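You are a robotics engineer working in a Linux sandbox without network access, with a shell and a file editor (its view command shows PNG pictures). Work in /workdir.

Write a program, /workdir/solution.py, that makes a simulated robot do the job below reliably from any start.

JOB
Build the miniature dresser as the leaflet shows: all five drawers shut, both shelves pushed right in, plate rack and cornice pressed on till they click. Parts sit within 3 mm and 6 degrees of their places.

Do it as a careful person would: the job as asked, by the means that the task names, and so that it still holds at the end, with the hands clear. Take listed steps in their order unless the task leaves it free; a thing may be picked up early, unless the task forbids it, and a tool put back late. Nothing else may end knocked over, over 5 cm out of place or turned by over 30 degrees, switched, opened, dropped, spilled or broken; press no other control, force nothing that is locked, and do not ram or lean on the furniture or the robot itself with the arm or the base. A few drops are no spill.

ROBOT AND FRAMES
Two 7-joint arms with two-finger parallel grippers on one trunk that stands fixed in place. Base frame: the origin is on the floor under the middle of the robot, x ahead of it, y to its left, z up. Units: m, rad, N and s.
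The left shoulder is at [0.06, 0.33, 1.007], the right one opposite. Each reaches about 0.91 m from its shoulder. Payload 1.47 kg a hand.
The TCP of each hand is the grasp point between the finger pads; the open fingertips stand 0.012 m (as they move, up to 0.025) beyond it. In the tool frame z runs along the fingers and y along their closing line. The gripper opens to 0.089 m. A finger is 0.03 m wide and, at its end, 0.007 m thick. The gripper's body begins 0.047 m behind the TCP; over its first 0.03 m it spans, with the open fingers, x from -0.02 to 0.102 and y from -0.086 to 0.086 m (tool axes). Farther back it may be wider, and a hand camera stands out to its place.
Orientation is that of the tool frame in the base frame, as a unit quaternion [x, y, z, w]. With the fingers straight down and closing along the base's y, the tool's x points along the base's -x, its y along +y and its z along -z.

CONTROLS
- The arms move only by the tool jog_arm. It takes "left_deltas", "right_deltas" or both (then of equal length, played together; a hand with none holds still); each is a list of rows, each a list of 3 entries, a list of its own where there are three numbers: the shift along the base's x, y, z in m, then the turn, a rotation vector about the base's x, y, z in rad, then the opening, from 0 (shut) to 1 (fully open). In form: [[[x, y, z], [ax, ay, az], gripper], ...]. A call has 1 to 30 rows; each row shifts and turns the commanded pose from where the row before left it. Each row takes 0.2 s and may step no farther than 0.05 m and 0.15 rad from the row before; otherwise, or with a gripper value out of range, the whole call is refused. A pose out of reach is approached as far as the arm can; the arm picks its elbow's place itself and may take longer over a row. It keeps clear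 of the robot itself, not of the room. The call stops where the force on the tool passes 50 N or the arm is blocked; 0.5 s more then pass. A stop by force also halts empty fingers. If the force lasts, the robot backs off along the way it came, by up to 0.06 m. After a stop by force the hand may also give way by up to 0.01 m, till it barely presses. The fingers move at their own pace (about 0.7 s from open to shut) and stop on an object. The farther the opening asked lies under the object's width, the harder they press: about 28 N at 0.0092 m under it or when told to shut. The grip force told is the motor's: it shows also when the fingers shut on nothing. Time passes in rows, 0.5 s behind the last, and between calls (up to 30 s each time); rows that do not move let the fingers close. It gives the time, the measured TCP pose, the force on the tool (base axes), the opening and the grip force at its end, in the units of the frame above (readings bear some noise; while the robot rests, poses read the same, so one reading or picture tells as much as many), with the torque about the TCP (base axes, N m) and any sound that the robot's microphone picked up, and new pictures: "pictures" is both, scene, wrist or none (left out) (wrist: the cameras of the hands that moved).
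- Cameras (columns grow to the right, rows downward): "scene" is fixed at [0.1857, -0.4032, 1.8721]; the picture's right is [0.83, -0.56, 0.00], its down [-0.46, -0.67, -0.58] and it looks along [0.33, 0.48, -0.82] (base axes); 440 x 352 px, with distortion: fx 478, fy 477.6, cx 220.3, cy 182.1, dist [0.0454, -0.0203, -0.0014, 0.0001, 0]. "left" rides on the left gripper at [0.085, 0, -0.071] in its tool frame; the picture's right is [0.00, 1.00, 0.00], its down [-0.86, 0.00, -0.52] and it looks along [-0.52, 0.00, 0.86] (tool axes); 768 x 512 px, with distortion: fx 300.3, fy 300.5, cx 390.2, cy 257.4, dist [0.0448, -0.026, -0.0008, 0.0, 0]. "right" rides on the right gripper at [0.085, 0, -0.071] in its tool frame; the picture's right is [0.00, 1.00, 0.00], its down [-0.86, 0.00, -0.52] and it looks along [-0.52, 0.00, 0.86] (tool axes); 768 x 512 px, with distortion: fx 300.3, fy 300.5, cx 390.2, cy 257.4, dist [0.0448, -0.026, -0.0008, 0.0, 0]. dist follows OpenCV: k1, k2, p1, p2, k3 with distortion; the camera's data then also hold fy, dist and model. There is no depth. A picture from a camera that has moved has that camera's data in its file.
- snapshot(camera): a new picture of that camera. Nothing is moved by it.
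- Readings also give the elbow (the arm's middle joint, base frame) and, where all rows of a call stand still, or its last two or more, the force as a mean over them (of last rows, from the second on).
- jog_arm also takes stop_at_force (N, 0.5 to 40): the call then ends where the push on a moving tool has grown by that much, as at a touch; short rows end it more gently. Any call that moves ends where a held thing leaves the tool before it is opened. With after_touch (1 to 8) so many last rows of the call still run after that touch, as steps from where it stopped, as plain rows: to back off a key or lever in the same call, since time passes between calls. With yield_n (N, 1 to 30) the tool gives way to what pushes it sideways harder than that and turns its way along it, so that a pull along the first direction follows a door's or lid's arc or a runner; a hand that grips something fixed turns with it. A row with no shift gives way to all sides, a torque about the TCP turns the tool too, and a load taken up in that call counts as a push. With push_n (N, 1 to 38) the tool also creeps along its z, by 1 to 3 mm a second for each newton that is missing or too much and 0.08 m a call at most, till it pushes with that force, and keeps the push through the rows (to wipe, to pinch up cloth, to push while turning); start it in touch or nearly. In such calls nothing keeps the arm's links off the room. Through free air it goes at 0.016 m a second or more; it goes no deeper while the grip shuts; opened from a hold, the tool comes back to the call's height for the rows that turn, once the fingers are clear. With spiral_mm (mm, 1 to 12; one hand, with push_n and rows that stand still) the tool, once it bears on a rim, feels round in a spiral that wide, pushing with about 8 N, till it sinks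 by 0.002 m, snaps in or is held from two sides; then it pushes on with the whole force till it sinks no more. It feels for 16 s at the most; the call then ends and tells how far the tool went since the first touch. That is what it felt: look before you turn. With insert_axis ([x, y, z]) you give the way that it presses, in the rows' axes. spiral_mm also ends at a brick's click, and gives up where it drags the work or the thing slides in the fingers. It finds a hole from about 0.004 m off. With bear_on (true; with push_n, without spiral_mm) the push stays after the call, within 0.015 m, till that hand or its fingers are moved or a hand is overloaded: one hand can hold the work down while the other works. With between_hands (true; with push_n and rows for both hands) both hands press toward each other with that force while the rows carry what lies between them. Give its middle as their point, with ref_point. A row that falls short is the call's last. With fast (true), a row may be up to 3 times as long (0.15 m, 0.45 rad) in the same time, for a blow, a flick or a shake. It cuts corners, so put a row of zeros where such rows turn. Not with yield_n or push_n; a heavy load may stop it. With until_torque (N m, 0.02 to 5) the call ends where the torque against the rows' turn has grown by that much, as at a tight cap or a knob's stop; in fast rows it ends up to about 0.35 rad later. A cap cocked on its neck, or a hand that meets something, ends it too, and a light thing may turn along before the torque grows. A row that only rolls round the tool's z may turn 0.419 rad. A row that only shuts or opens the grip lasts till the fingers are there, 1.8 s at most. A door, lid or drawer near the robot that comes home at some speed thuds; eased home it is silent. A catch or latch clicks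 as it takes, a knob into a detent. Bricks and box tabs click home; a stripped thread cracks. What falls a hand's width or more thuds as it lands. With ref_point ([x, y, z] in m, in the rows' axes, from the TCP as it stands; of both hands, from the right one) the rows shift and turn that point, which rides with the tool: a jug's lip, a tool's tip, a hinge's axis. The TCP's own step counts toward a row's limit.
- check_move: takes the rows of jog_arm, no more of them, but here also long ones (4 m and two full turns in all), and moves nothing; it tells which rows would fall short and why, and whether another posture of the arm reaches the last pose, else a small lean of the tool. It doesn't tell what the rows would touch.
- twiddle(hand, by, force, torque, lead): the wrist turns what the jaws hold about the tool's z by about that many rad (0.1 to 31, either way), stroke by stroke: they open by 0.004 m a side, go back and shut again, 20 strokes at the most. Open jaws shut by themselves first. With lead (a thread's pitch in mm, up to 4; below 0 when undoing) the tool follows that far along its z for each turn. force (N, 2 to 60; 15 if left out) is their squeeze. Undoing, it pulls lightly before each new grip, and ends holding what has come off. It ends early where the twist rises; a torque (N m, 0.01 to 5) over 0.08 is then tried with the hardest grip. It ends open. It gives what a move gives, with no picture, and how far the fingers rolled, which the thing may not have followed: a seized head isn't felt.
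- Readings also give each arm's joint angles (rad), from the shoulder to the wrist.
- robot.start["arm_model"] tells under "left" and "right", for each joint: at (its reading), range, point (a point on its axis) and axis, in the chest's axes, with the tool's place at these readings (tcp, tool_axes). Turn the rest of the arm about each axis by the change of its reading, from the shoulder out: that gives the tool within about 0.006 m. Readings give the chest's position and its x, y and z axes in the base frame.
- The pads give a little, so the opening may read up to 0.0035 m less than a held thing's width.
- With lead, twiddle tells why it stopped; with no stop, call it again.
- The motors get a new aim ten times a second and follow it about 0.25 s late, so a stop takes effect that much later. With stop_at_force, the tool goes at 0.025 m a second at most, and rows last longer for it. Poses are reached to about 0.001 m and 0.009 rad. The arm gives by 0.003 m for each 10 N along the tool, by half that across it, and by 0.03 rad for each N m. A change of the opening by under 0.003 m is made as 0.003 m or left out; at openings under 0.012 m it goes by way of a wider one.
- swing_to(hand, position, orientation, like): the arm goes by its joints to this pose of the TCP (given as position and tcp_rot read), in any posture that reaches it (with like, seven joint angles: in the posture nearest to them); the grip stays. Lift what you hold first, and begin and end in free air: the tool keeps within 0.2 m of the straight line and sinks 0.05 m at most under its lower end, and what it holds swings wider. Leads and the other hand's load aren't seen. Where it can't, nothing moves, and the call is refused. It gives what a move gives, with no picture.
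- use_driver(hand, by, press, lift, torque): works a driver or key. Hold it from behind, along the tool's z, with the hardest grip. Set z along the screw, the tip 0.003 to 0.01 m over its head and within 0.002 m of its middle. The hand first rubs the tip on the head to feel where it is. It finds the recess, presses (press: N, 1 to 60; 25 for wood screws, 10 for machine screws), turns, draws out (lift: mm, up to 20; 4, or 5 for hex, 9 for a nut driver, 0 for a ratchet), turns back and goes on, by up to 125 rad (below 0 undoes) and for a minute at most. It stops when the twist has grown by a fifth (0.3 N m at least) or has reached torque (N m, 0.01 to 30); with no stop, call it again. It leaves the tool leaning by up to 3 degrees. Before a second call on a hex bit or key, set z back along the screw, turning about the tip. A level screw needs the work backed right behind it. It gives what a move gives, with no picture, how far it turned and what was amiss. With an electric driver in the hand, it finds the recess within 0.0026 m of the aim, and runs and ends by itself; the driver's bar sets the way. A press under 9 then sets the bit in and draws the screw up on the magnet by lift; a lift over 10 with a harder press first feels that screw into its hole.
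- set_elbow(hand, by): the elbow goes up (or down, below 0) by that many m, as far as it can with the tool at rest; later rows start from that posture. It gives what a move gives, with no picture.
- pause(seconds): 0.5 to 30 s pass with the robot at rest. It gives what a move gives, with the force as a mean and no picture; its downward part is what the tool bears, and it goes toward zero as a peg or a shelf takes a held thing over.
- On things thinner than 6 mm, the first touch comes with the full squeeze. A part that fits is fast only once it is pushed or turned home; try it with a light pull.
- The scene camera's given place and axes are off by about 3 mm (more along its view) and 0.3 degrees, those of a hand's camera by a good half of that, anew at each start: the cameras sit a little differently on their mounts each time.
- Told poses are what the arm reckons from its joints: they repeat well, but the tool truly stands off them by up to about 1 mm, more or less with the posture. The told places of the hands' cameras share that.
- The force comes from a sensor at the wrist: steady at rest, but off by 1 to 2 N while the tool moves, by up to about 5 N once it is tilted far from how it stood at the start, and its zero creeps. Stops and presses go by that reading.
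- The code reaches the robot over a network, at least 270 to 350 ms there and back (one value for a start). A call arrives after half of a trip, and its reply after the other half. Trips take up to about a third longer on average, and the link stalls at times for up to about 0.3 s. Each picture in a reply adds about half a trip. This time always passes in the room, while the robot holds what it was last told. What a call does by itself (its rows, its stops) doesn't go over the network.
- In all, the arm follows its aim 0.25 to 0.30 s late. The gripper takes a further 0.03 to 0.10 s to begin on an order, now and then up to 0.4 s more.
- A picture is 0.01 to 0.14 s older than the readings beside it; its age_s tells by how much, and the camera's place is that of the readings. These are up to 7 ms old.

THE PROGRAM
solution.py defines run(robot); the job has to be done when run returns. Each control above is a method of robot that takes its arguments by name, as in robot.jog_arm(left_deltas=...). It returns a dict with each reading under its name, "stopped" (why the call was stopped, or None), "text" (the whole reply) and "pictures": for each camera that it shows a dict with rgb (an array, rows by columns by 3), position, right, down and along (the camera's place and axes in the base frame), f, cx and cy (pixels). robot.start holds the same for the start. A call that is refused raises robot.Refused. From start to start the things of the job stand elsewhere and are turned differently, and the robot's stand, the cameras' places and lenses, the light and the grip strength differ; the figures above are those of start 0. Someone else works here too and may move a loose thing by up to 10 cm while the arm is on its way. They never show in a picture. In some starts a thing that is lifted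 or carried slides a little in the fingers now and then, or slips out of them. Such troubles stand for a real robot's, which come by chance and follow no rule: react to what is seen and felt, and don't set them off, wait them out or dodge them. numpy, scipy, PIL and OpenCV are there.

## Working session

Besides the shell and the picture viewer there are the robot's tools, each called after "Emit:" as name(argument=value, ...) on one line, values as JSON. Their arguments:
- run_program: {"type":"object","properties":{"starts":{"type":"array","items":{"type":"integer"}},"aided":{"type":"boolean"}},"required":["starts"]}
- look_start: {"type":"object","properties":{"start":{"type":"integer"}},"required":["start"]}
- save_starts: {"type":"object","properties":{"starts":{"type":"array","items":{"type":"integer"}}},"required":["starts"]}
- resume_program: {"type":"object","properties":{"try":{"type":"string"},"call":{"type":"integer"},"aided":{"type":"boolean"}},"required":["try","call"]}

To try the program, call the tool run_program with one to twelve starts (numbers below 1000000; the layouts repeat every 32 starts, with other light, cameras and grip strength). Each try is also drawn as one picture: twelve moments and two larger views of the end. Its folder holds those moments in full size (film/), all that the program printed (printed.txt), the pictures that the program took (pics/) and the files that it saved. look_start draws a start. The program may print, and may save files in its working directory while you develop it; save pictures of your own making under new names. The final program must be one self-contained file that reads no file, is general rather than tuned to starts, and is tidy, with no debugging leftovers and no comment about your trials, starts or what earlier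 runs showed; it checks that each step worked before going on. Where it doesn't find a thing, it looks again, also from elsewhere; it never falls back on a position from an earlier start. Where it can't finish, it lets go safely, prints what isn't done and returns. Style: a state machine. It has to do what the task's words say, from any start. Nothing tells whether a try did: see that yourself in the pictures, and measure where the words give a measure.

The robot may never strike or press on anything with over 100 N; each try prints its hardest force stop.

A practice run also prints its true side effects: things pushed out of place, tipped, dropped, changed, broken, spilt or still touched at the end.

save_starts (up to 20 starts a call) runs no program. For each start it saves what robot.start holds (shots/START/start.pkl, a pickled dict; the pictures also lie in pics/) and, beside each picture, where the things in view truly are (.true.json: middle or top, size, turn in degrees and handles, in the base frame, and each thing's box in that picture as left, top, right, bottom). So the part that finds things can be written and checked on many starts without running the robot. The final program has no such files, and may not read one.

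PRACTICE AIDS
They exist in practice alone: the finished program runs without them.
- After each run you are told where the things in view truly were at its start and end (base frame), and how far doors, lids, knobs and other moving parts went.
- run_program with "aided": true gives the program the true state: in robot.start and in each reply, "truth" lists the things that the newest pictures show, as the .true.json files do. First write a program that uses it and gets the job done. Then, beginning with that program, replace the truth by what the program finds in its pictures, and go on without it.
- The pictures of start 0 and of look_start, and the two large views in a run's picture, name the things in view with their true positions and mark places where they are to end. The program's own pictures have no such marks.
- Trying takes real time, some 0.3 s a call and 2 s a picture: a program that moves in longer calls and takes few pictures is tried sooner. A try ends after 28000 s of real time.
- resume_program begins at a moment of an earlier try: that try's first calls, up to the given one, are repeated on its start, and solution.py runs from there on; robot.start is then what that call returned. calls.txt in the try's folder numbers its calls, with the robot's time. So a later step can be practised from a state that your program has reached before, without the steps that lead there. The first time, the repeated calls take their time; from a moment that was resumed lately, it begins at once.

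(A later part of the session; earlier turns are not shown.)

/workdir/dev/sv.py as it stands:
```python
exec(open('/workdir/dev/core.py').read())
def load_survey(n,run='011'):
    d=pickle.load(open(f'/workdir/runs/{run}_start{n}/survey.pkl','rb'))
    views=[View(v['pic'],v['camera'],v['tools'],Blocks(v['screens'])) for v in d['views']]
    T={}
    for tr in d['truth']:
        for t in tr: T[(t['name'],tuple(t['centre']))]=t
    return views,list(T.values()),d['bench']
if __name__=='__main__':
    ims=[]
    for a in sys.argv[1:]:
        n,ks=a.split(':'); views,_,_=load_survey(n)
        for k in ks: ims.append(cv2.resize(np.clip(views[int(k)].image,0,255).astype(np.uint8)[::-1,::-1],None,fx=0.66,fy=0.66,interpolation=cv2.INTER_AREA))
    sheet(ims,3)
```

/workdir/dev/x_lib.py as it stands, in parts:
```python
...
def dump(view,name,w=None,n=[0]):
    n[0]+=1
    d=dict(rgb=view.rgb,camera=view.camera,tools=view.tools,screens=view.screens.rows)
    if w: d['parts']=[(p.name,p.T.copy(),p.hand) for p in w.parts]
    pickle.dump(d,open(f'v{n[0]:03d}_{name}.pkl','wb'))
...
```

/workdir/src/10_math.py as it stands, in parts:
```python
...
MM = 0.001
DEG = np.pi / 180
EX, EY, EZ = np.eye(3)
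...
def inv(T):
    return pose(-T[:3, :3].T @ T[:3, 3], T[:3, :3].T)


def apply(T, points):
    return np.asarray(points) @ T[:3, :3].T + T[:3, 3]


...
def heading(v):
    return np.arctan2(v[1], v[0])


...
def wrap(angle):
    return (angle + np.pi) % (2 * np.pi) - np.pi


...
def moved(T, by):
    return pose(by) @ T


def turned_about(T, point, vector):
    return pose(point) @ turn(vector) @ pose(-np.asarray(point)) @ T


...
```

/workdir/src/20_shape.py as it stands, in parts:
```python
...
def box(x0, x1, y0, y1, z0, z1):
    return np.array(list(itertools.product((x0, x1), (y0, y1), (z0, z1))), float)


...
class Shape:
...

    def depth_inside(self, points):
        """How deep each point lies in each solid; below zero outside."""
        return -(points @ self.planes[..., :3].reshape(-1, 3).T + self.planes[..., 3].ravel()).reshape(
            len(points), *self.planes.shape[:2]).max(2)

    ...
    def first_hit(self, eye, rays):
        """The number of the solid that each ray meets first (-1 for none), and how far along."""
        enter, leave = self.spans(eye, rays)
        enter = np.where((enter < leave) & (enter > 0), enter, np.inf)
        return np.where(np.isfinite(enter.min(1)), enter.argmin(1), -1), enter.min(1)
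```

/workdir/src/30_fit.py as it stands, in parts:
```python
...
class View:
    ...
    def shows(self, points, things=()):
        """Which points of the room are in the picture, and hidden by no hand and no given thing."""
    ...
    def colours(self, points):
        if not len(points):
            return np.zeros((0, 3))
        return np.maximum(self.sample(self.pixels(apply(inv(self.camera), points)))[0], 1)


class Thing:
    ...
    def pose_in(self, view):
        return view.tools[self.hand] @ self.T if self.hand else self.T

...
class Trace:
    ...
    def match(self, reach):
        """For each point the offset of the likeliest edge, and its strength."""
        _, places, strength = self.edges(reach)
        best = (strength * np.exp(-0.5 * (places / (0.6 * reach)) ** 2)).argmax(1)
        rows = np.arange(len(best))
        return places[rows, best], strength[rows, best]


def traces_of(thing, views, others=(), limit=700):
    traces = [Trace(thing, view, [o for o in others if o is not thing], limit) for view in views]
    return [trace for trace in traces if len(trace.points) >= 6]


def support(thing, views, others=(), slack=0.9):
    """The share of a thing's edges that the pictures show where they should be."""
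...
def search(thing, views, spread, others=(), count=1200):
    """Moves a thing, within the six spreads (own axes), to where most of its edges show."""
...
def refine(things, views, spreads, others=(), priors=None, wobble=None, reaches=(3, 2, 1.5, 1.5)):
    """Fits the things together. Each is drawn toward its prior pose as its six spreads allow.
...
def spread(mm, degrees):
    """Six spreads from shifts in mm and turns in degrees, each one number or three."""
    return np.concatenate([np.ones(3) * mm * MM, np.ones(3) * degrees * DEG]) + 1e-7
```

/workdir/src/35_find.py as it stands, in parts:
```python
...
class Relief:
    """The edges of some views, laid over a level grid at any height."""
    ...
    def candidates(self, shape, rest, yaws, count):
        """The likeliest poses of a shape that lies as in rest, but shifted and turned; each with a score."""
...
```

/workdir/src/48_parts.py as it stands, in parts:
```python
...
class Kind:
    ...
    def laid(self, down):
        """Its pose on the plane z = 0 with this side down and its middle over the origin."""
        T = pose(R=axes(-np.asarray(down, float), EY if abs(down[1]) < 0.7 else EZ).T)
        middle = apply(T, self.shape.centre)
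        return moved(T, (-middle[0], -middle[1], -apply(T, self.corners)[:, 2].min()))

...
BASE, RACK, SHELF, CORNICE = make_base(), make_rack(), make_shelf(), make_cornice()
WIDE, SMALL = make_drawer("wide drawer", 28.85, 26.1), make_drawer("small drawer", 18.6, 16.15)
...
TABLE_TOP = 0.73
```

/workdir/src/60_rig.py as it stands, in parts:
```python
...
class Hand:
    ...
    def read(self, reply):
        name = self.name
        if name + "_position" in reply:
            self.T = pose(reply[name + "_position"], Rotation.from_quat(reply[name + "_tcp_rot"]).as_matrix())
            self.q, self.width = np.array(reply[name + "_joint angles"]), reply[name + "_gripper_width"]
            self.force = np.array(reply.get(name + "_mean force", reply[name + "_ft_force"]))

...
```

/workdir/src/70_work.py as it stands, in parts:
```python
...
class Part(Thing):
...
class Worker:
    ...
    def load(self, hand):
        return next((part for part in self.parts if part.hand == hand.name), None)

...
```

```bash
cd /workdir; cat > dev/t_find.py <<'E'
exec(open('/workdir/dev/sv.py').read().split("if __name__")[0])
KN={'dresser base':BASE,'wide dresser drawer':WIDE,'small dresser drawer':SMALL,'plate rack':RACK,'dresser shelf':SHELF,'dresser cornice':CORNICE}
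MID={BASE:(0,0,35),WIDE:(0,21.2,13),SMALL:(0,21.2,8),RACK:(0,0,48),SHELF:(0,12.15,1.5),CORNICE:(0,-3,9)}
def lying(thing,mm,deg):
    R=np.abs(thing.T[:3,:3].T); return spread(R@(np.ones(3)*mm),R@(np.ones(3)*deg))
def best_views(p,views,n):
    pts=apply(p.T,p.kind.corners); sc=[v.shows(pts).mean()**2/np.linalg.norm(v.camera[:3,3]-pts.mean(0)) for v in views]
    return [views[i] for i in np.argsort(sc)[::-1][:n] if sc[i]>0]
def settle(p,views):
    near=best_views(p,views,4)
    if not near: return 0
    search(p,near,lying(p,(3,3,3),(3,3,3)),count=600); refine([p],near,[lying(p,(3,3,2),(2,2,3))],wobble=0.7*MM)
    return support(p,near,slack=1.2)
allp={}
for n in sys.argv[1:]:
    views,truth,bT=load_survey(n); print('start',n); allp[n]=[]
    rel=Relief(views,apply(bT,(0,-0.92,0)),apply(bT,(0.48,0,0)),0.09)
    for k,rests in [(BASE,[(-EZ,0)]),(WIDE,[(-EZ,0)]),(SMALL,[(-EZ,0)]),(CORNICE,[(-EZ,0)]),(SHELF,[(-EZ,13)]),(RACK,[(-EZ,6),(-EZ,0),(-EY,0),(-EY,4),(EY,4)])]:
        t=time.time(); C=[]
        for down,h in rests: C+=[(s,T,down,h) for s,T in rel.candidates(k.shape,moved(k.laid(down),EZ*(TABLE_TOP+h*MM)),np.arange(0,360,3 if k.shape.half[0]>.04 else 6)*DEG,6)]
        C.sort(key=lambda c:-c[0]); tt=[x for x in truth if KN.get(x['name']) is k]; o=[]
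        for s,T,d,h in C[:len(tt)+3]:
            p=Part(k,T); a=settle(p,views); q=Part(k,turned_about(p.T,apply(p.T,np.array(MID[k])*MM),EZ*np.pi)); b=settle(q,views)
            if b>a: p,q,a,b=q,p,b,a
            x=min(tt,key=lambda x:np.linalg.norm(apply(p.T,k.shape.centre)-x['centre'])); e=np.linalg.norm(apply(p.T,k.shape.centre)-x['centre'])
            dy=wrap(heading(p.T[:,0])-x['yaw']*DEG)/DEG
            o.append('%.2f/%.2f'%(a,b)+('(%.1f,%.0f)'%(e*1000,dy) if e<0.015 else ''))
            allp[n].append((k.name,p.T,a,e<0.004 and abs(dy)<5))
        print('  %-12s'%k.name,' '.join(o),'%.0fs'%(time.time()-t))
pickle.dump(allp,open('/tmp/allp_%s.pkl'%sys.argv[1],'wb'))
E
(python3 dev/t_find.py 1 4 5 11 13 > /tmp/a.txt &  python3 dev/t_find.py 23 28 30 31 3 > /tmp/b.txt; wait); cat /tmp/a.txt /tmp/b.txt
```

```text
start 1
  base         0.63/0.50(0.8,0) 0.55/0.54 0.51/0.48 0.45/0.43 3s
  wide drawer  0.69/0.69(1.5,-0) 0.75/0.73(1.1,-1) 0.63/0.62 0.56/0.52 0.55/0.53 4s
  small drawer 0.68/0.61(8.4,180) 0.81/0.79(1.4,-1) 0.74/0.73(5.6,180) 0.57/0.57 0.48/0.47 0.59/0.59 4s
  cornice      0.61/0.51(1.5,-0) 0.56/0.50 0.51/0.50 0.53/0.51 2s
  shelf        0.63/0.52(1.0,0) 0.58/0.58(1.0,0) 0.65/0.52 0.49/0.48 0.49/0.41 4s
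  plate rack   0.65/0.61(5.1,-179) 0.65/0.60(5.4,-179) 0.42/0.39(10.5,-1) 0.43/0.42 7s
start 4
  base         0.83/0.64(0.9,0) 0.56/0.55 0.50/0.48 0.50/0.46 3s
  wide drawer  0.86/0.84(5.1,180) 0.83/0.80(1.7,-0) 0.65/0.62 0.45/0.42 0.67/0.62 4s
  small drawer 0.86/0.85(1.4,0) 0.84/0.72(0.6,-1) 0.85/0.80(1.9,1) 0.63/0.59 0.59/0.58 0.55/0.53 4s
  cornice      0.70/0.58(3.3,-0) 0.62/0.60 0.65/0.55 0.50/0.46 2s
  shelf        0.83/0.55(1.3,0) 0.82/0.63(1.1,0) 0.68/0.60 0.61/0.57 0.66/0.61 4s
  plate rack   0.44/0.43 0.51/0.46 0.48/0.47 0.49/0.43 7s
start 5
  base         0.78/0.61(0.8,-0) 0.55/0.51 0.45/0.44 0.30/0.29 3s
  wide drawer  0.79/0.75(5.6,-179) 0.83/0.77(1.4,0) 0.55/0.52 0.36/0.31 0.62/0.62 2s
  small drawer 0.81/0.80(1.3,0) 0.82/0.78(0.9,0) 0.82/0.81(0.9,0) 0.58/0.51 0.60/0.58 0.56/0.51 3s
  cornice      0.81/0.72(2.5,0) 0.56/0.51 0.60/0.56 0.59/0.52 2s
  shelf        0.88/0.48(1.6,0) 0.86/0.61(1.0,0) 0.41/0.40 0.74/0.58 0.46/0.44 2s
  plate rack   0.71/0.60(1.3,0) 0.70/0.60(1.3,0) 0.40/0.38 0.40/0.37 7s
start 11
  base         0.80/0.71(1.1,0) 0.46/0.45 0.52/0.50 0.54/0.53 3s
  wide drawer  0.83/0.75(0.8,-0) 0.83/0.76(0.7,0) 0.55/0.54 0.43/0.36 0.65/0.50 2s
  small drawer 0.87/0.82(0.7,-0) 0.89/0.88(1.3,-0) 0.86/0.79(1.3,0) 0.50/0.41 0.59/0.55 0.42/0.39 3s
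  cornice      0.74/0.72(5.1,0) 0.72/0.69 0.61/0.58 0.62/0.59 2s
  shelf        0.74/0.49(1.8,0) 0.83/0.55(0.3,1) 0.62/0.59 0.45/0.45 0.61/0.60 2s
  plate rack   0.61/0.59(6.2,180) 0.31/0.29 0.32/0.30 0.31/0.28 9s
start 13
  base         0.84/0.78(0.7,-0) 0.46/0.42 0.46/0.42 0.45/0.43 4s
  wide drawer  0.86/0.80(0.5,-0) 0.79/0.74(6.4,180) 0.43/0.42 0.39/0.36 0.45/0.43 3s
  small drawer 0.84/0.80(0.6,-1) 0.84/0.77(1.0,-0) 0.85/0.82(0.6,-1) 0.51/0.49 0.55/0.51 0.52/0.49 5s
  cornice      0.90/0.82(1.2,-0) 0.53/0.47 0.56/0.50 0.57/0.55 2s
  shelf        0.85/0.60(0.7,0) 0.85/0.50(1.1,-0) 0.68/0.63 0.48/0.41 0.66/0.56 3s
  plate rack   0.72/0.70(5.5,180) 0.71/0.71(5.5,180) 0.45/0.37(6.7,-0) 0.51/0.48 6s
start 23
  base         0.84/0.76(0.5,0) 0.54/0.53 0.40/0.40 0.50/0.50 5s
  wide drawer  0.84/0.72(1.8,0) 0.85/0.82(1.2,-0) 0.53/0.52 0.49/0.48 0.64/0.56 3s
  small drawer 0.85/0.82(0.9,0) 0.80/0.77(1.3,-0) 0.84/0.84(5.4,180) 0.60/0.59 0.58/0.52 0.66/0.57 3s
  cornice      0.87/0.74(1.5,-0) 0.58/0.58 0.46/0.45 0.59/0.57 2s
  shelf        0.82/0.58(3.6,0) 0.81/0.52(0.9,0) 0.64/0.57 0.65/0.45(13.8,1) 0.71/0.59 3s
  plate rack   0.82/0.81(0.8,-0) 0.81/0.81(0.8,-0) 0.28/0.27 0.33/0.29 7s
start 28
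  base         0.88/0.69(0.3,0) 0.52/0.46 0.49/0.45 0.44/0.42 3s
  wide drawer  0.87/0.77(1.0,0) 0.80/0.77(0.6,0) 0.63/0.53 0.62/0.61 0.63/0.61 3s
  small drawer 0.89/0.82(0.8,0) 0.84/0.83(0.6,-1) 0.82/0.79(1.1,0) 0.50/0.47 0.53/0.52 0.54/0.53 4s
  cornice      0.87/0.77(2.2,-0) 0.57/0.55 0.58/0.55 0.61/0.59 3s
  shelf        0.78/0.60(3.2,0) 0.90/0.57(1.9,-0) 0.57/0.45 0.54/0.42 0.50/0.44(14.7,-179) 6s
  plate rack   0.79/0.74(0.8,0) 0.78/0.74(0.7,0) 0.31/0.30 0.54/0.51 7s
start 30
  base         0.73/0.61(0.7,-0) 0.43/0.41 0.45/0.39 0.49/0.46 3s
  wide drawer  0.84/0.84(1.0,-0) 0.86/0.79(0.8,0) 0.48/0.46 0.56/0.50 0.46/0.37 4s
  small drawer 0.86/0.78(0.6,0) 0.85/0.84(5.7,179) 0.83/0.80(1.0,0) 0.60/0.52 0.67/0.66 0.49/0.47 4s
  cornice      0.73/0.66(1.8,-0) 0.54/0.47 0.53/0.45 0.58/0.49 2s
  shelf        0.84/0.58(1.4,0) 0.78/0.51(1.4,0) 0.46/0.32 0.71/0.58 0.62/0.45 3s
  plate rack   0.77/0.62(0.9,0) 0.77/0.49(0.9,0) 0.46/0.44 0.42/0.42 7s
start 31
  base         0.78/0.75(0.9,-0) 0.50/0.48 0.45/0.44 0.43/0.39 5s
  wide drawer  0.88/0.81(0.6,0) 0.90/0.89(0.5,-0) 0.58/0.58 0.43/0.35 0.48/0.45 2s
  small drawer 0.86/0.84(0.7,-0) 0.87/0.83(0.6,-1) 0.86/0.83(1.6,0) 0.61/0.59 0.66/0.60 0.43/0.40 3s
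  cornice      0.56/0.50 0.49/0.48 0.70/0.40(1.0,0) 0.57/0.53 2s
  shelf        0.78/0.60(1.2,-0) 0.68/0.56(1.4,-0) 0.44/0.38 0.55/0.49 0.50/0.44 3s
  plate rack   0.74/0.70(1.2,-0) 0.74/0.70(1.2,-0) 0.39/0.36 0.27/0.26 8s
start 3
  base         0.76/0.62(0.4,-1) 0.47/0.46 0.38/0.36 0.51/0.49 4s
  wide drawer  0.82/0.80(0.6,0) 0.84/0.75(0.9,0) 0.54/0.51 0.59/0.56 0.45/0.45 2s
  small drawer 0.81/0.80(6.6,179) 0.82/0.79(5.9,-180) 0.76/0.72(6.7,180) 0.59/0.56 0.55/0.55 0.49/0.47 3s
  cornice      0.72/0.68(1.9,-180) 0.51/0.44 0.57/0.52 0.60/0.51 2s
  shelf        0.74/0.56(2.1,-0) 0.75/0.63(0.4,0) 0.64/0.53 0.46/0.41 0.66/0.55 2s
  plate rack   0.72/0.64(0.8,-0) 0.72/0.58(0.8,-0) 0.33/0.31 0.32/0.31 5s
```

```bash
cd /workdir; cat > dev/t_col.py <<'E'
exec(open('/workdir/dev/sv.py').read().split("if __name__")[0])
K={k.name:k for k in (BASE,WIDE,SMALL,RACK,SHELF,CORNICE)}
allp={**pickle.load(open('/tmp/allp_1.pkl','rb')),**pickle.load(open('/tmp/allp_23.pkl','rb'))}
def chroma(c): c=np.log(c+6); return np.stack([c[...,0]-c[...,2],c[...,1]-(c[...,0]+c[...,2])/2],-1)
rng=np.random.default_rng(0); tot={}
for n,L in allp.items():
    views,truth,bT=load_survey(n); parts=[Part(K[a],T) for a,T,s,ok in L if ok]
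    for grp,vs in (('L',views[:4]),('R',views[4:])):
        D={}; tabs=[]
        for v in vs:
            pts=apply(bT,rng.uniform((0,-0.9,0),(0.3,0,0),(600,3))); pts=pts[v.shows(pts,parts)]; c=v.colours(pts); ch=chroma(c); blue=ch[:,0]<np.percentile(ch[:,0],60); t0=np.median(ch[blue],0); tabs.append(np.r_[t0,np.median(c[blue],0)])
            D.setdefault('table',[]).append(ch[blue]-t0)
            for p in parts:
                eye=apply(inv(p.T),v.camera[:3,3]); P=np.vstack([rng.dirichlet(np.ones(len(s))*(0.5),30)@s for s in p.shape.solids])
                hit,t=p.shape.first_hit(eye,P-eye); W=apply(p.T,eye+(P-eye)*np.minimum(t,1)[:,None]); ok=v.shows(W,[q for q in parts if q is not p])&(hit>=0)
                for h,c in zip(hit[ok],chroma(v.colours(W[ok]))-t0): D.setdefault(p.shape.colours[h],[]).append(c[None])
        tb=np.median(tabs,0)
        print(n,grp,'tab %.2f %.2f rgb %d %d %d'%tuple(tb),' '.join('%s %.2f %.2f'%(k[:3],*np.median(np.vstack(D[k]),0)) for k in('green','yellow','beige','brown','white','tan') if k in D))
        for k in D: tot.setdefault(k,[]).append(np.vstack(D[k]))
for k in tot: print(k,np.percentile(np.vstack(tot[k]),[5,20,50,80,95],axis=0).T.round(2).tolist())
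E
python3 dev/t_col.py
```

```text
1 L tab -0.28 0.06 rgb 85 105 114 gre 0.26 0.11 yel 0.79 0.07 bei 0.56 0.02 bro 0.81 0.01
1 R tab -0.30 0.06 rgb 86 108 119 gre 0.26 0.13 yel 0.85 0.07 bei 0.56 0.02
4 L tab -0.27 0.06 rgb 67 84 91 gre 0.25 0.11 yel 0.77 0.07 bei 0.57 0.02 bro 0.68 0.00
4 R tab -0.26 0.07 rgb 61 77 81 gre 0.20 0.12 yel 0.78 0.07 bei 0.54 0.01 bro 0.74 0.01
5 L tab -0.22 0.07 rgb 71 87 91 gre 0.36 0.13 yel 0.81 0.08 bei 0.56 0.03 bro 0.76 0.02 whi 0.32 -0.03
5 R tab -0.23 0.07 rgb 63 77 81 gre 0.29 0.12 yel 0.81 0.08 bei 0.53 0.03 bro 0.65 0.01 whi 0.34 -0.01
11 L tab -0.30 0.03 rgb 75 91 103 gre 0.28 0.14 yel 0.86 0.09 bei 0.55 0.03 bro 0.74 0.01
11 R tab -0.33 0.03 rgb 69 85 99 gre 0.27 0.14 yel 0.86 0.08 bei 0.54 0.02 bro 0.65 0.01
13 L tab -0.33 0.05 rgb 65 82 93 gre 0.23 0.13 yel 0.82 0.08 bei 0.55 0.03 bro 0.69 0.00
13 R tab -0.36 0.05 rgb 60 77 89 gre 0.23 0.13 yel 0.83 0.07 bei 0.53 0.02 bro 0.56 -0.01
23 L tab -0.34 0.06 rgb 56 72 81 gre 0.25 0.12 yel 0.83 0.07 bei 0.56 0.02 bro 0.80 0.02 whi 0.40 -0.05
23 R tab -0.41 0.07 rgb 50 68 80 gre 0.25 0.12 yel 0.80 0.07 bei 0.52 0.02 bro 0.68 0.01 whi 0.38 -0.02
28 L tab -0.25 0.07 rgb 101 126 134 gre 0.34 0.13 yel 0.56 0.07 bei 0.61 0.02 bro 0.86 0.01 whi 0.39 -0.00
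28 R tab -0.24 0.06 rgb 104 129 140 gre 0.30 0.12 yel 0.73 0.08 bei 0.64 0.01 bro 0.68 -0.00 whi 0.42 0.00
30 L tab -0.31 0.07 rgb 82 103 112 gre 0.27 0.14 yel 0.78 0.07 bei 0.58 0.03 bro 0.77 0.01 whi 0.48 0.05
30 R tab -0.25 0.06 rgb 69 84 92 gre 0.24 0.14 yel 0.78 0.07 bei 0.54 0.02 bro 0.66 -0.00 whi 0.45 0.05
31 L tab -0.20 0.04 rgb 79 92 99 gre 0.28 0.12 yel 0.76 0.09 bei 0.56 0.03 bro 0.70 0.01 whi 0.36 -0.00
31 R tab -0.29 0.05 rgb 60 75 82 gre 0.26 0.13 yel 0.80 0.08 bei 0.53 0.02 bro 0.60 -0.00 whi 0.39 -0.00
3 L tab -0.22 0.03 rgb 85 98 108 gre 0.34 0.15 yel 0.76 0.08 bei 0.53 0.02 bro 0.76 0.02 whi 0.54 0.04
3 R tab -0.39 0.06 rgb 90 115 132 gre 0.32 0.14 yel 0.81 0.08 bei 0.52 0.01 bro 0.65 -0.01 whi 0.52 0.04
table [[-0.05, -0.03, 0.0, 0.03, 0.06], [-0.01, -0.01, 0.0, 0.01, 0.02]]
beige [[0.41, 0.49, 0.55, 0.64, 0.76], [-0.01, 0.01, 0.02, 0.04, 0.06]]
brown [[0.44, 0.6, 0.71, 0.82, 0.93], [-0.02, -0.01, 0.01, 0.03, 0.05]]
yellow [[0.6, 0.75, 0.8, 0.84, 0.89], [0.06, 0.07, 0.07, 0.08, 0.1]]
green [[0.19, 0.22, 0.28, 0.37, 0.55], [0.06, 0.1, 0.13, 0.15, 0.17]]
white [[0.29, 0.33, 0.37, 0.44, 0.52], [-0.05, -0.03, -0.01, 0.01, 0.05]]
```

```bash
cd /workdir; cat >> src/35_find.py <<'E'


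# Each colour's warmth and greenness, taken against the table's, and how much the warmth varies.
TINTS = {"table": (0.0, 0.0, 0.08), "green": (0.29, 0.125, 0.1), "white": (0.39, 0.0, 0.1), "beige": (0.55, 0.025, 0.11),
         "yellow": (0.77, 0.075, 0.14), "brown": (0.85, 0.01, 0.15), "tan": (0.75, 0.02, 0.17)}


def tint(colours):
    red, green, blue = np.log(colours + 6).T
    return np.column_stack([red - blue, green - (red + blue) / 2])


def table_tint(view, bench):
    """The tint of the bare table in a view, or None if too little of it shows."""
    spots = apply(bench, np.random.default_rng(0).uniform((0, -1, 0), (0.4, 0, 0), (1500, 3)))
    tints = tint(view.colours(spots[view.shows(spots)]))
    bluest = tints[tints[:, 0] < min(-0.1, np.percentile(tints[:, 0], 60))] if len(tints) else tints
    return np.median(bluest, 0) if len(bluest) > 60 else None


def colour_votes(thing, view, others, frame=None):
    """For each pixel on a thing, how much its colour speaks for the thing (up to 1) or against it (down to -1)."""
    T = thing.pose_in(view)
    q = apply(inv(view.camera) @ (T if frame is None else frame), thing.shape.corners(5 * MM))
    if q[:, 2].min() < 0.02:
        return np.zeros(0)
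    step = max(1 / view.focus[0], np.ptp(q[:, :2] / q[:, 2:], axis=0).prod() ** 0.5 / 90)
    x, y = (np.arange(max(-1.3, line.min()), min(1.3, line.max()), step) for line in (q[:, :2] / q[:, 2:]).T)
    rays = np.stack(np.meshgrid(x, y, [1.0]), -1).reshape(-1, 3)
    own = inv(T) @ view.camera
    solids, depth = thing.shape.first_hit(own[:3, 3], rays @ own[:3, :3].T)
    spots = apply(view.camera, rays[solids >= 0] * depth[solids >= 0, None])
    seen = view.shows(spots, [other for other in others if other is not thing])
    colours = view.colours(spots[seen])
    tints = tint(colours) - view.table

    def density(expected):
        return np.exp(-0.5 * (((tints[:, 0] - expected[..., 0]) / expected[..., 2]) ** 2 + ((tints[:, 1] - expected[..., 1]) / 0.035) ** 2))
    expected = np.array([TINTS[colour] for colour in thing.shape.colours])[solids[solids >= 0][seen]]
    odds = np.log(density(expected) + 0.02) - np.log(2 * density(np.array(TINTS["table"])) + 0.15)
    return np.clip(odds / 2, -1, 1) * (colours.max(1) > 18) * (colours.max(1) < 250)
E
python3 - <<'E'
s=open('/workdir/src/20_shape.py').read()
s=s.replace('''    def depth_inside(self''','''    def corners(self, margin=0.0):
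        return box(*np.column_stack([self.low - margin, self.high + margin]).ravel())

    def depth_inside(self''')
open('/workdir/src/20_shape.py','w').write(s)
E
cat > dev/t_twin.py <<'E'
exec(open('/workdir/dev/t_find.py').read().split("allp={}")[0])
K={k.name:k for k in (BASE,WIDE,SMALL,RACK,SHELF,CORNICE)}
allp={**pickle.load(open('/tmp/allp_1.pkl','rb')),**pickle.load(open('/tmp/allp_23.pkl','rb'))}
def edge_votes(p,views):
    o=0
    for tr in traces_of(p,views,(),9999):
        pl,st=tr.match(2); o+=(tr.weight*(st*np.exp(-0.5*(pl/1.2)**2)-0.55)).sum()
    return o
def flip(p): return Part(p.kind,turned_about(p.T,apply(p.T,np.array(MID[p.kind])*MM),(p.T[:3,np.abs(p.T[2,:3]).argmax()])*np.pi))
for n in sys.argv[1:]:
    views,truth,bT=load_survey(n); print('start',n)
    for v in views: v.table=table_tint(v,bT)
    line={}
    for a,T,s,ok in allp[n]:
        k=K[a]; p=Part(k,T); near=best_views(p,views,4); tt=[x for x in truth if KN.get(x['name']) is k]
        x=min(tt,key=lambda x:np.linalg.norm(apply(p.T,k.shape.centre)-x['centre'])); e=np.linalg.norm(apply(p.T,k.shape.centre)-x['centre']); dy=abs(wrap(heading(p.T[:,0])-x['yaw']*DEG)/DEG)
        col=np.concatenate([colour_votes(p,v,()) for v in near]); txt='%.2f,%.2f'%(s,col.sum()/(np.abs(col).sum()+1))
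        if e<0.01:
            q=flip(p); refine([q],near,[lying(q,(1,1,1),(1,1,1))],wobble=0.7*MM)
            if dy>90: p,q=q,p
            C=lambda t,f:sum(colour_votes(t,v,(),f.T).sum() for v in near)
            txt+='[e%.0f c%.0f]'%((edge_votes(p,near)-edge_votes(flip(p),near)+edge_votes(flip(q),near)-edge_votes(q,near))/2,(C(p,p)-C(flip(p),p)+C(flip(q),q)-C(q,q))/2)
        line.setdefault(a,[]).append(txt)
    for a in line: print('  %-12s'%a,' '.join(line[a]))
E
(python3 dev/t_twin.py 1 4 5 11 13 > /tmp/a.txt &  python3 dev/t_twin.py 23 28 30 31 3 > /tmp/b.txt; wait); cat /tmp/a.txt /tmp/b.txt
```

```text
start 1
  base         0.63,0.93[e126 c277] 0.55,-0.68 0.51,-0.84 0.45,-0.85
  wide drawer  0.69,0.87[e56 c133] 0.75,0.88[e51 c184] 0.63,0.11 0.56,0.13 0.55,-0.11
  small drawer 0.68,0.74[e15 c229] 0.81,0.88[e22 c128] 0.74,0.88[e22 c108] 0.57,0.91 0.48,-0.75 0.59,0.98
  cornice      0.61,0.54[e50 c-73] 0.56,-0.87 0.51,-0.88 0.53,-0.99
  shelf        0.63,0.77[e128 c4628] 0.58,0.89[e111 c4289] 0.65,-0.10 0.49,-1.00 0.49,-0.91
  plate rack   0.65,0.90[e8 c-298] 0.65,0.89[e7 c-285] 0.42,0.43 0.43,-0.96
start 4
  base         0.83,0.90[e266 c174] 0.56,-0.83 0.50,-0.71 0.50,-0.32
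  wide drawer  0.86,0.93[e30 c47] 0.83,0.81[e34 c-55] 0.65,0.61 0.45,-0.60 0.67,0.53
  small drawer 0.86,0.96[e17 c-23] 0.84,0.92[e53 c56] 0.85,0.97[e53 c66] 0.63,0.97 0.59,0.59 0.55,-0.63
  cornice      0.70,0.85[e38 c132] 0.62,-0.98 0.65,-0.97 0.50,-0.95
  shelf        0.83,0.91[e273 c3907] 0.82,0.88[e448 c5658] 0.68,-0.05 0.61,-1.00 0.66,-1.00
  plate rack   0.44,-0.98 0.51,-0.73 0.48,-0.76 0.49,-0.79
start 5
  base         0.78,0.91[e177 c116] 0.55,-0.57 0.45,-0.12 0.30,-1.00
  wide drawer  0.79,0.61[e-5 c4] 0.83,0.88[e39 c33] 0.55,-0.93 0.36,-0.99 0.62,0.18
  small drawer 0.81,0.84[e20 c6] 0.82,0.83[e-18 c32] 0.82,0.92[e10 c133] 0.58,-0.82 0.60,-0.59 0.56,0.88
  cornice      0.81,0.82[e51 c24] 0.56,-0.88 0.60,-1.00 0.59,-1.00
  shelf        0.88,0.96[e320 c3597] 0.86,0.89[e449 c4775] 0.41,-0.97 0.74,0.37 0.46,-1.00
  plate rack   0.71,0.81[e27 c700] 0.70,0.80[e27 c700] 0.40,-0.84 0.40,-0.87
start 11
  base         0.80,0.94[e118 c-13] 0.46,-0.70 0.52,-0.57 0.54,-0.58
  wide drawer  0.83,0.95[e114 c64] 0.83,0.89[e36 c54] 0.55,0.16 0.43,-1.00 0.65,0.14
  small drawer 0.87,0.89[e40 c60] 0.89,0.92[e-3 c80] 0.86,0.86[e8 c-34] 0.50,-1.00 0.59,0.85 0.42,-1.00
  cornice      0.74,0.91[e28 c42] 0.72,0.68 0.61,-0.96 0.62,-1.00
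  shelf        0.74,0.94[e324 c3449] 0.83,0.91[e327 c4271] 0.62,0.52 0.45,-0.98 0.61,-1.00
  plate rack   0.61,0.68[e53 c644] 0.31,-0.94 0.32,-0.93 0.31,-0.85
start 13
  base         0.84,0.92[e115 c92] 0.46,-0.80 0.46,-1.00 0.45,-1.00
  wide drawer  0.86,0.97[e56 c101] 0.79,0.67[e9 c37] 0.43,0.27 0.39,0.25 0.45,0.03
  small drawer 0.84,0.96[e18 c121] 0.84,0.96[e34 c-14] 0.85,0.96[e9 c46] 0.51,-0.74 0.55,0.76 0.52,0.96
  cornice      0.90,0.98[e63 c113] 0.53,-0.85 0.56,-1.00 0.57,-0.98
  shelf        0.85,0.92[e326 c3712] 0.85,0.95[e337 c3080] 0.68,0.40 0.48,-1.00 0.66,0.49
  plate rack   0.72,0.92[e-3 c137] 0.71,0.93[e-4 c139] 0.45,0.27[e122 c1201] 0.51,-0.75
start 23
  base         0.84,0.88[e220 c146] 0.54,0.40 0.40,-0.90 0.50,0.26
  wide drawer  0.84,0.93[e53 c246] 0.85,0.92[e57 c81] 0.53,0.25 0.49,0.10 0.64,0.22
  small drawer 0.85,0.96[e27 c77] 0.80,0.96[e-24 c119] 0.84,0.95[e-0 c56] 0.60,0.98 0.58,0.94 0.66,-0.57
  cornice      0.87,0.92[e71 c87] 0.58,-0.86 0.46,-0.90 0.59,-0.96
  shelf        0.82,0.79[e364 c4322] 0.81,0.95[e229 c2893] 0.64,-0.53 0.65,0.69 0.71,0.45
  plate rack   0.82,0.80[e101 c53] 0.81,0.80[e102 c52] 0.28,-0.60 0.33,-0.54
start 28
  base         0.88,0.65[e200 c-60] 0.52,-0.77 0.49,-0.68 0.44,-0.91
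  wide drawer  0.87,0.60[e92 c111] 0.80,0.77[e20 c-3] 0.63,-0.50 0.62,0.36 0.63,0.20
  small drawer 0.89,0.79[e45 c0] 0.84,0.80[e-3 c42] 0.82,0.80[e9 c69] 0.50,-0.99 0.53,0.69 0.54,-0.71
  cornice      0.87,-0.32[e60 c27] 0.57,-0.97 0.58,-0.93 0.61,-0.93
  shelf        0.78,0.77[e335 c2531] 0.90,0.45[e339 c1349] 0.57,-1.00 0.54,-0.99 0.50,-0.72
  plate rack   0.79,0.78[e86 c300] 0.78,0.78[e86 c299] 0.31,-0.88 0.54,-0.15
start 30
  base         0.73,0.93[e238 c127] 0.43,-0.71 0.45,0.45 0.49,-0.60
  wide drawer  0.84,0.86[e-23 c66] 0.86,0.93[e40 c32] 0.48,-0.92 0.56,0.17 0.46,0.15
  small drawer 0.86,0.95[e18 c6] 0.85,0.97[e-5 c-5] 0.83,0.96[e-2 c17] 0.60,0.91 0.67,0.91 0.49,-0.85
  cornice      0.73,0.90[e55 c24] 0.54,-1.00 0.53,-0.96 0.58,-0.82
  shelf        0.84,0.93[e394 c5217] 0.78,0.95[e237 c2957] 0.46,-1.00 0.71,0.60 0.62,-0.52
  plate rack   0.77,0.73[e413 c7033] 0.77,0.73[e414 c7032] 0.46,-0.78 0.42,-0.77
start 31
  base         0.78,0.83[e144 c40] 0.50,-0.02 0.45,-0.52 0.43,-0.93
  wide drawer  0.88,0.74[e67 c45] 0.90,0.95[e14 c46] 0.58,-0.64 0.43,-0.96 0.48,-0.99
  small drawer 0.86,0.95[e6 c104] 0.87,0.93[e51 c40] 0.86,0.96[e38 c49] 0.61,0.80 0.66,0.99 0.43,-1.00
  cornice      0.56,-0.91 0.49,-1.00 0.70,0.95[e50 c36] 0.57,-0.97
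  shelf        0.78,0.84[e271 c3012] 0.68,0.92[e266 c2457] 0.44,-0.95 0.55,-0.25 0.50,-1.00
  plate rack   0.74,0.86[e102 c747] 0.74,0.86[e101 c747] 0.39,-0.25 0.27,-0.53
start 3
  base         0.76,0.92[e189 c16] 0.47,-0.80 0.38,-0.72 0.51,-0.50
  wide drawer  0.82,0.89[e-14 c67] 0.84,0.96[e92 c158] 0.54,-0.04 0.59,-0.50 0.45,-1.00
  small drawer 0.81,0.91[e-7 c0] 0.82,0.91[e-9 c34] 0.76,0.57[e-14 c-4] 0.59,0.94 0.55,0.99 0.49,-1.00
  cornice      0.72,0.94[e7 c-18] 0.51,-1.00 0.57,-0.90 0.60,-0.90
  shelf        0.74,0.88[e272 c3802] 0.75,0.95[e136 c3062] 0.64,0.11 0.46,-1.00 0.66,-0.25
  plate rack   0.72,0.32[e276 c5560] 0.72,0.32[e279 c5560] 0.33,-0.53 0.32,-0.63
```

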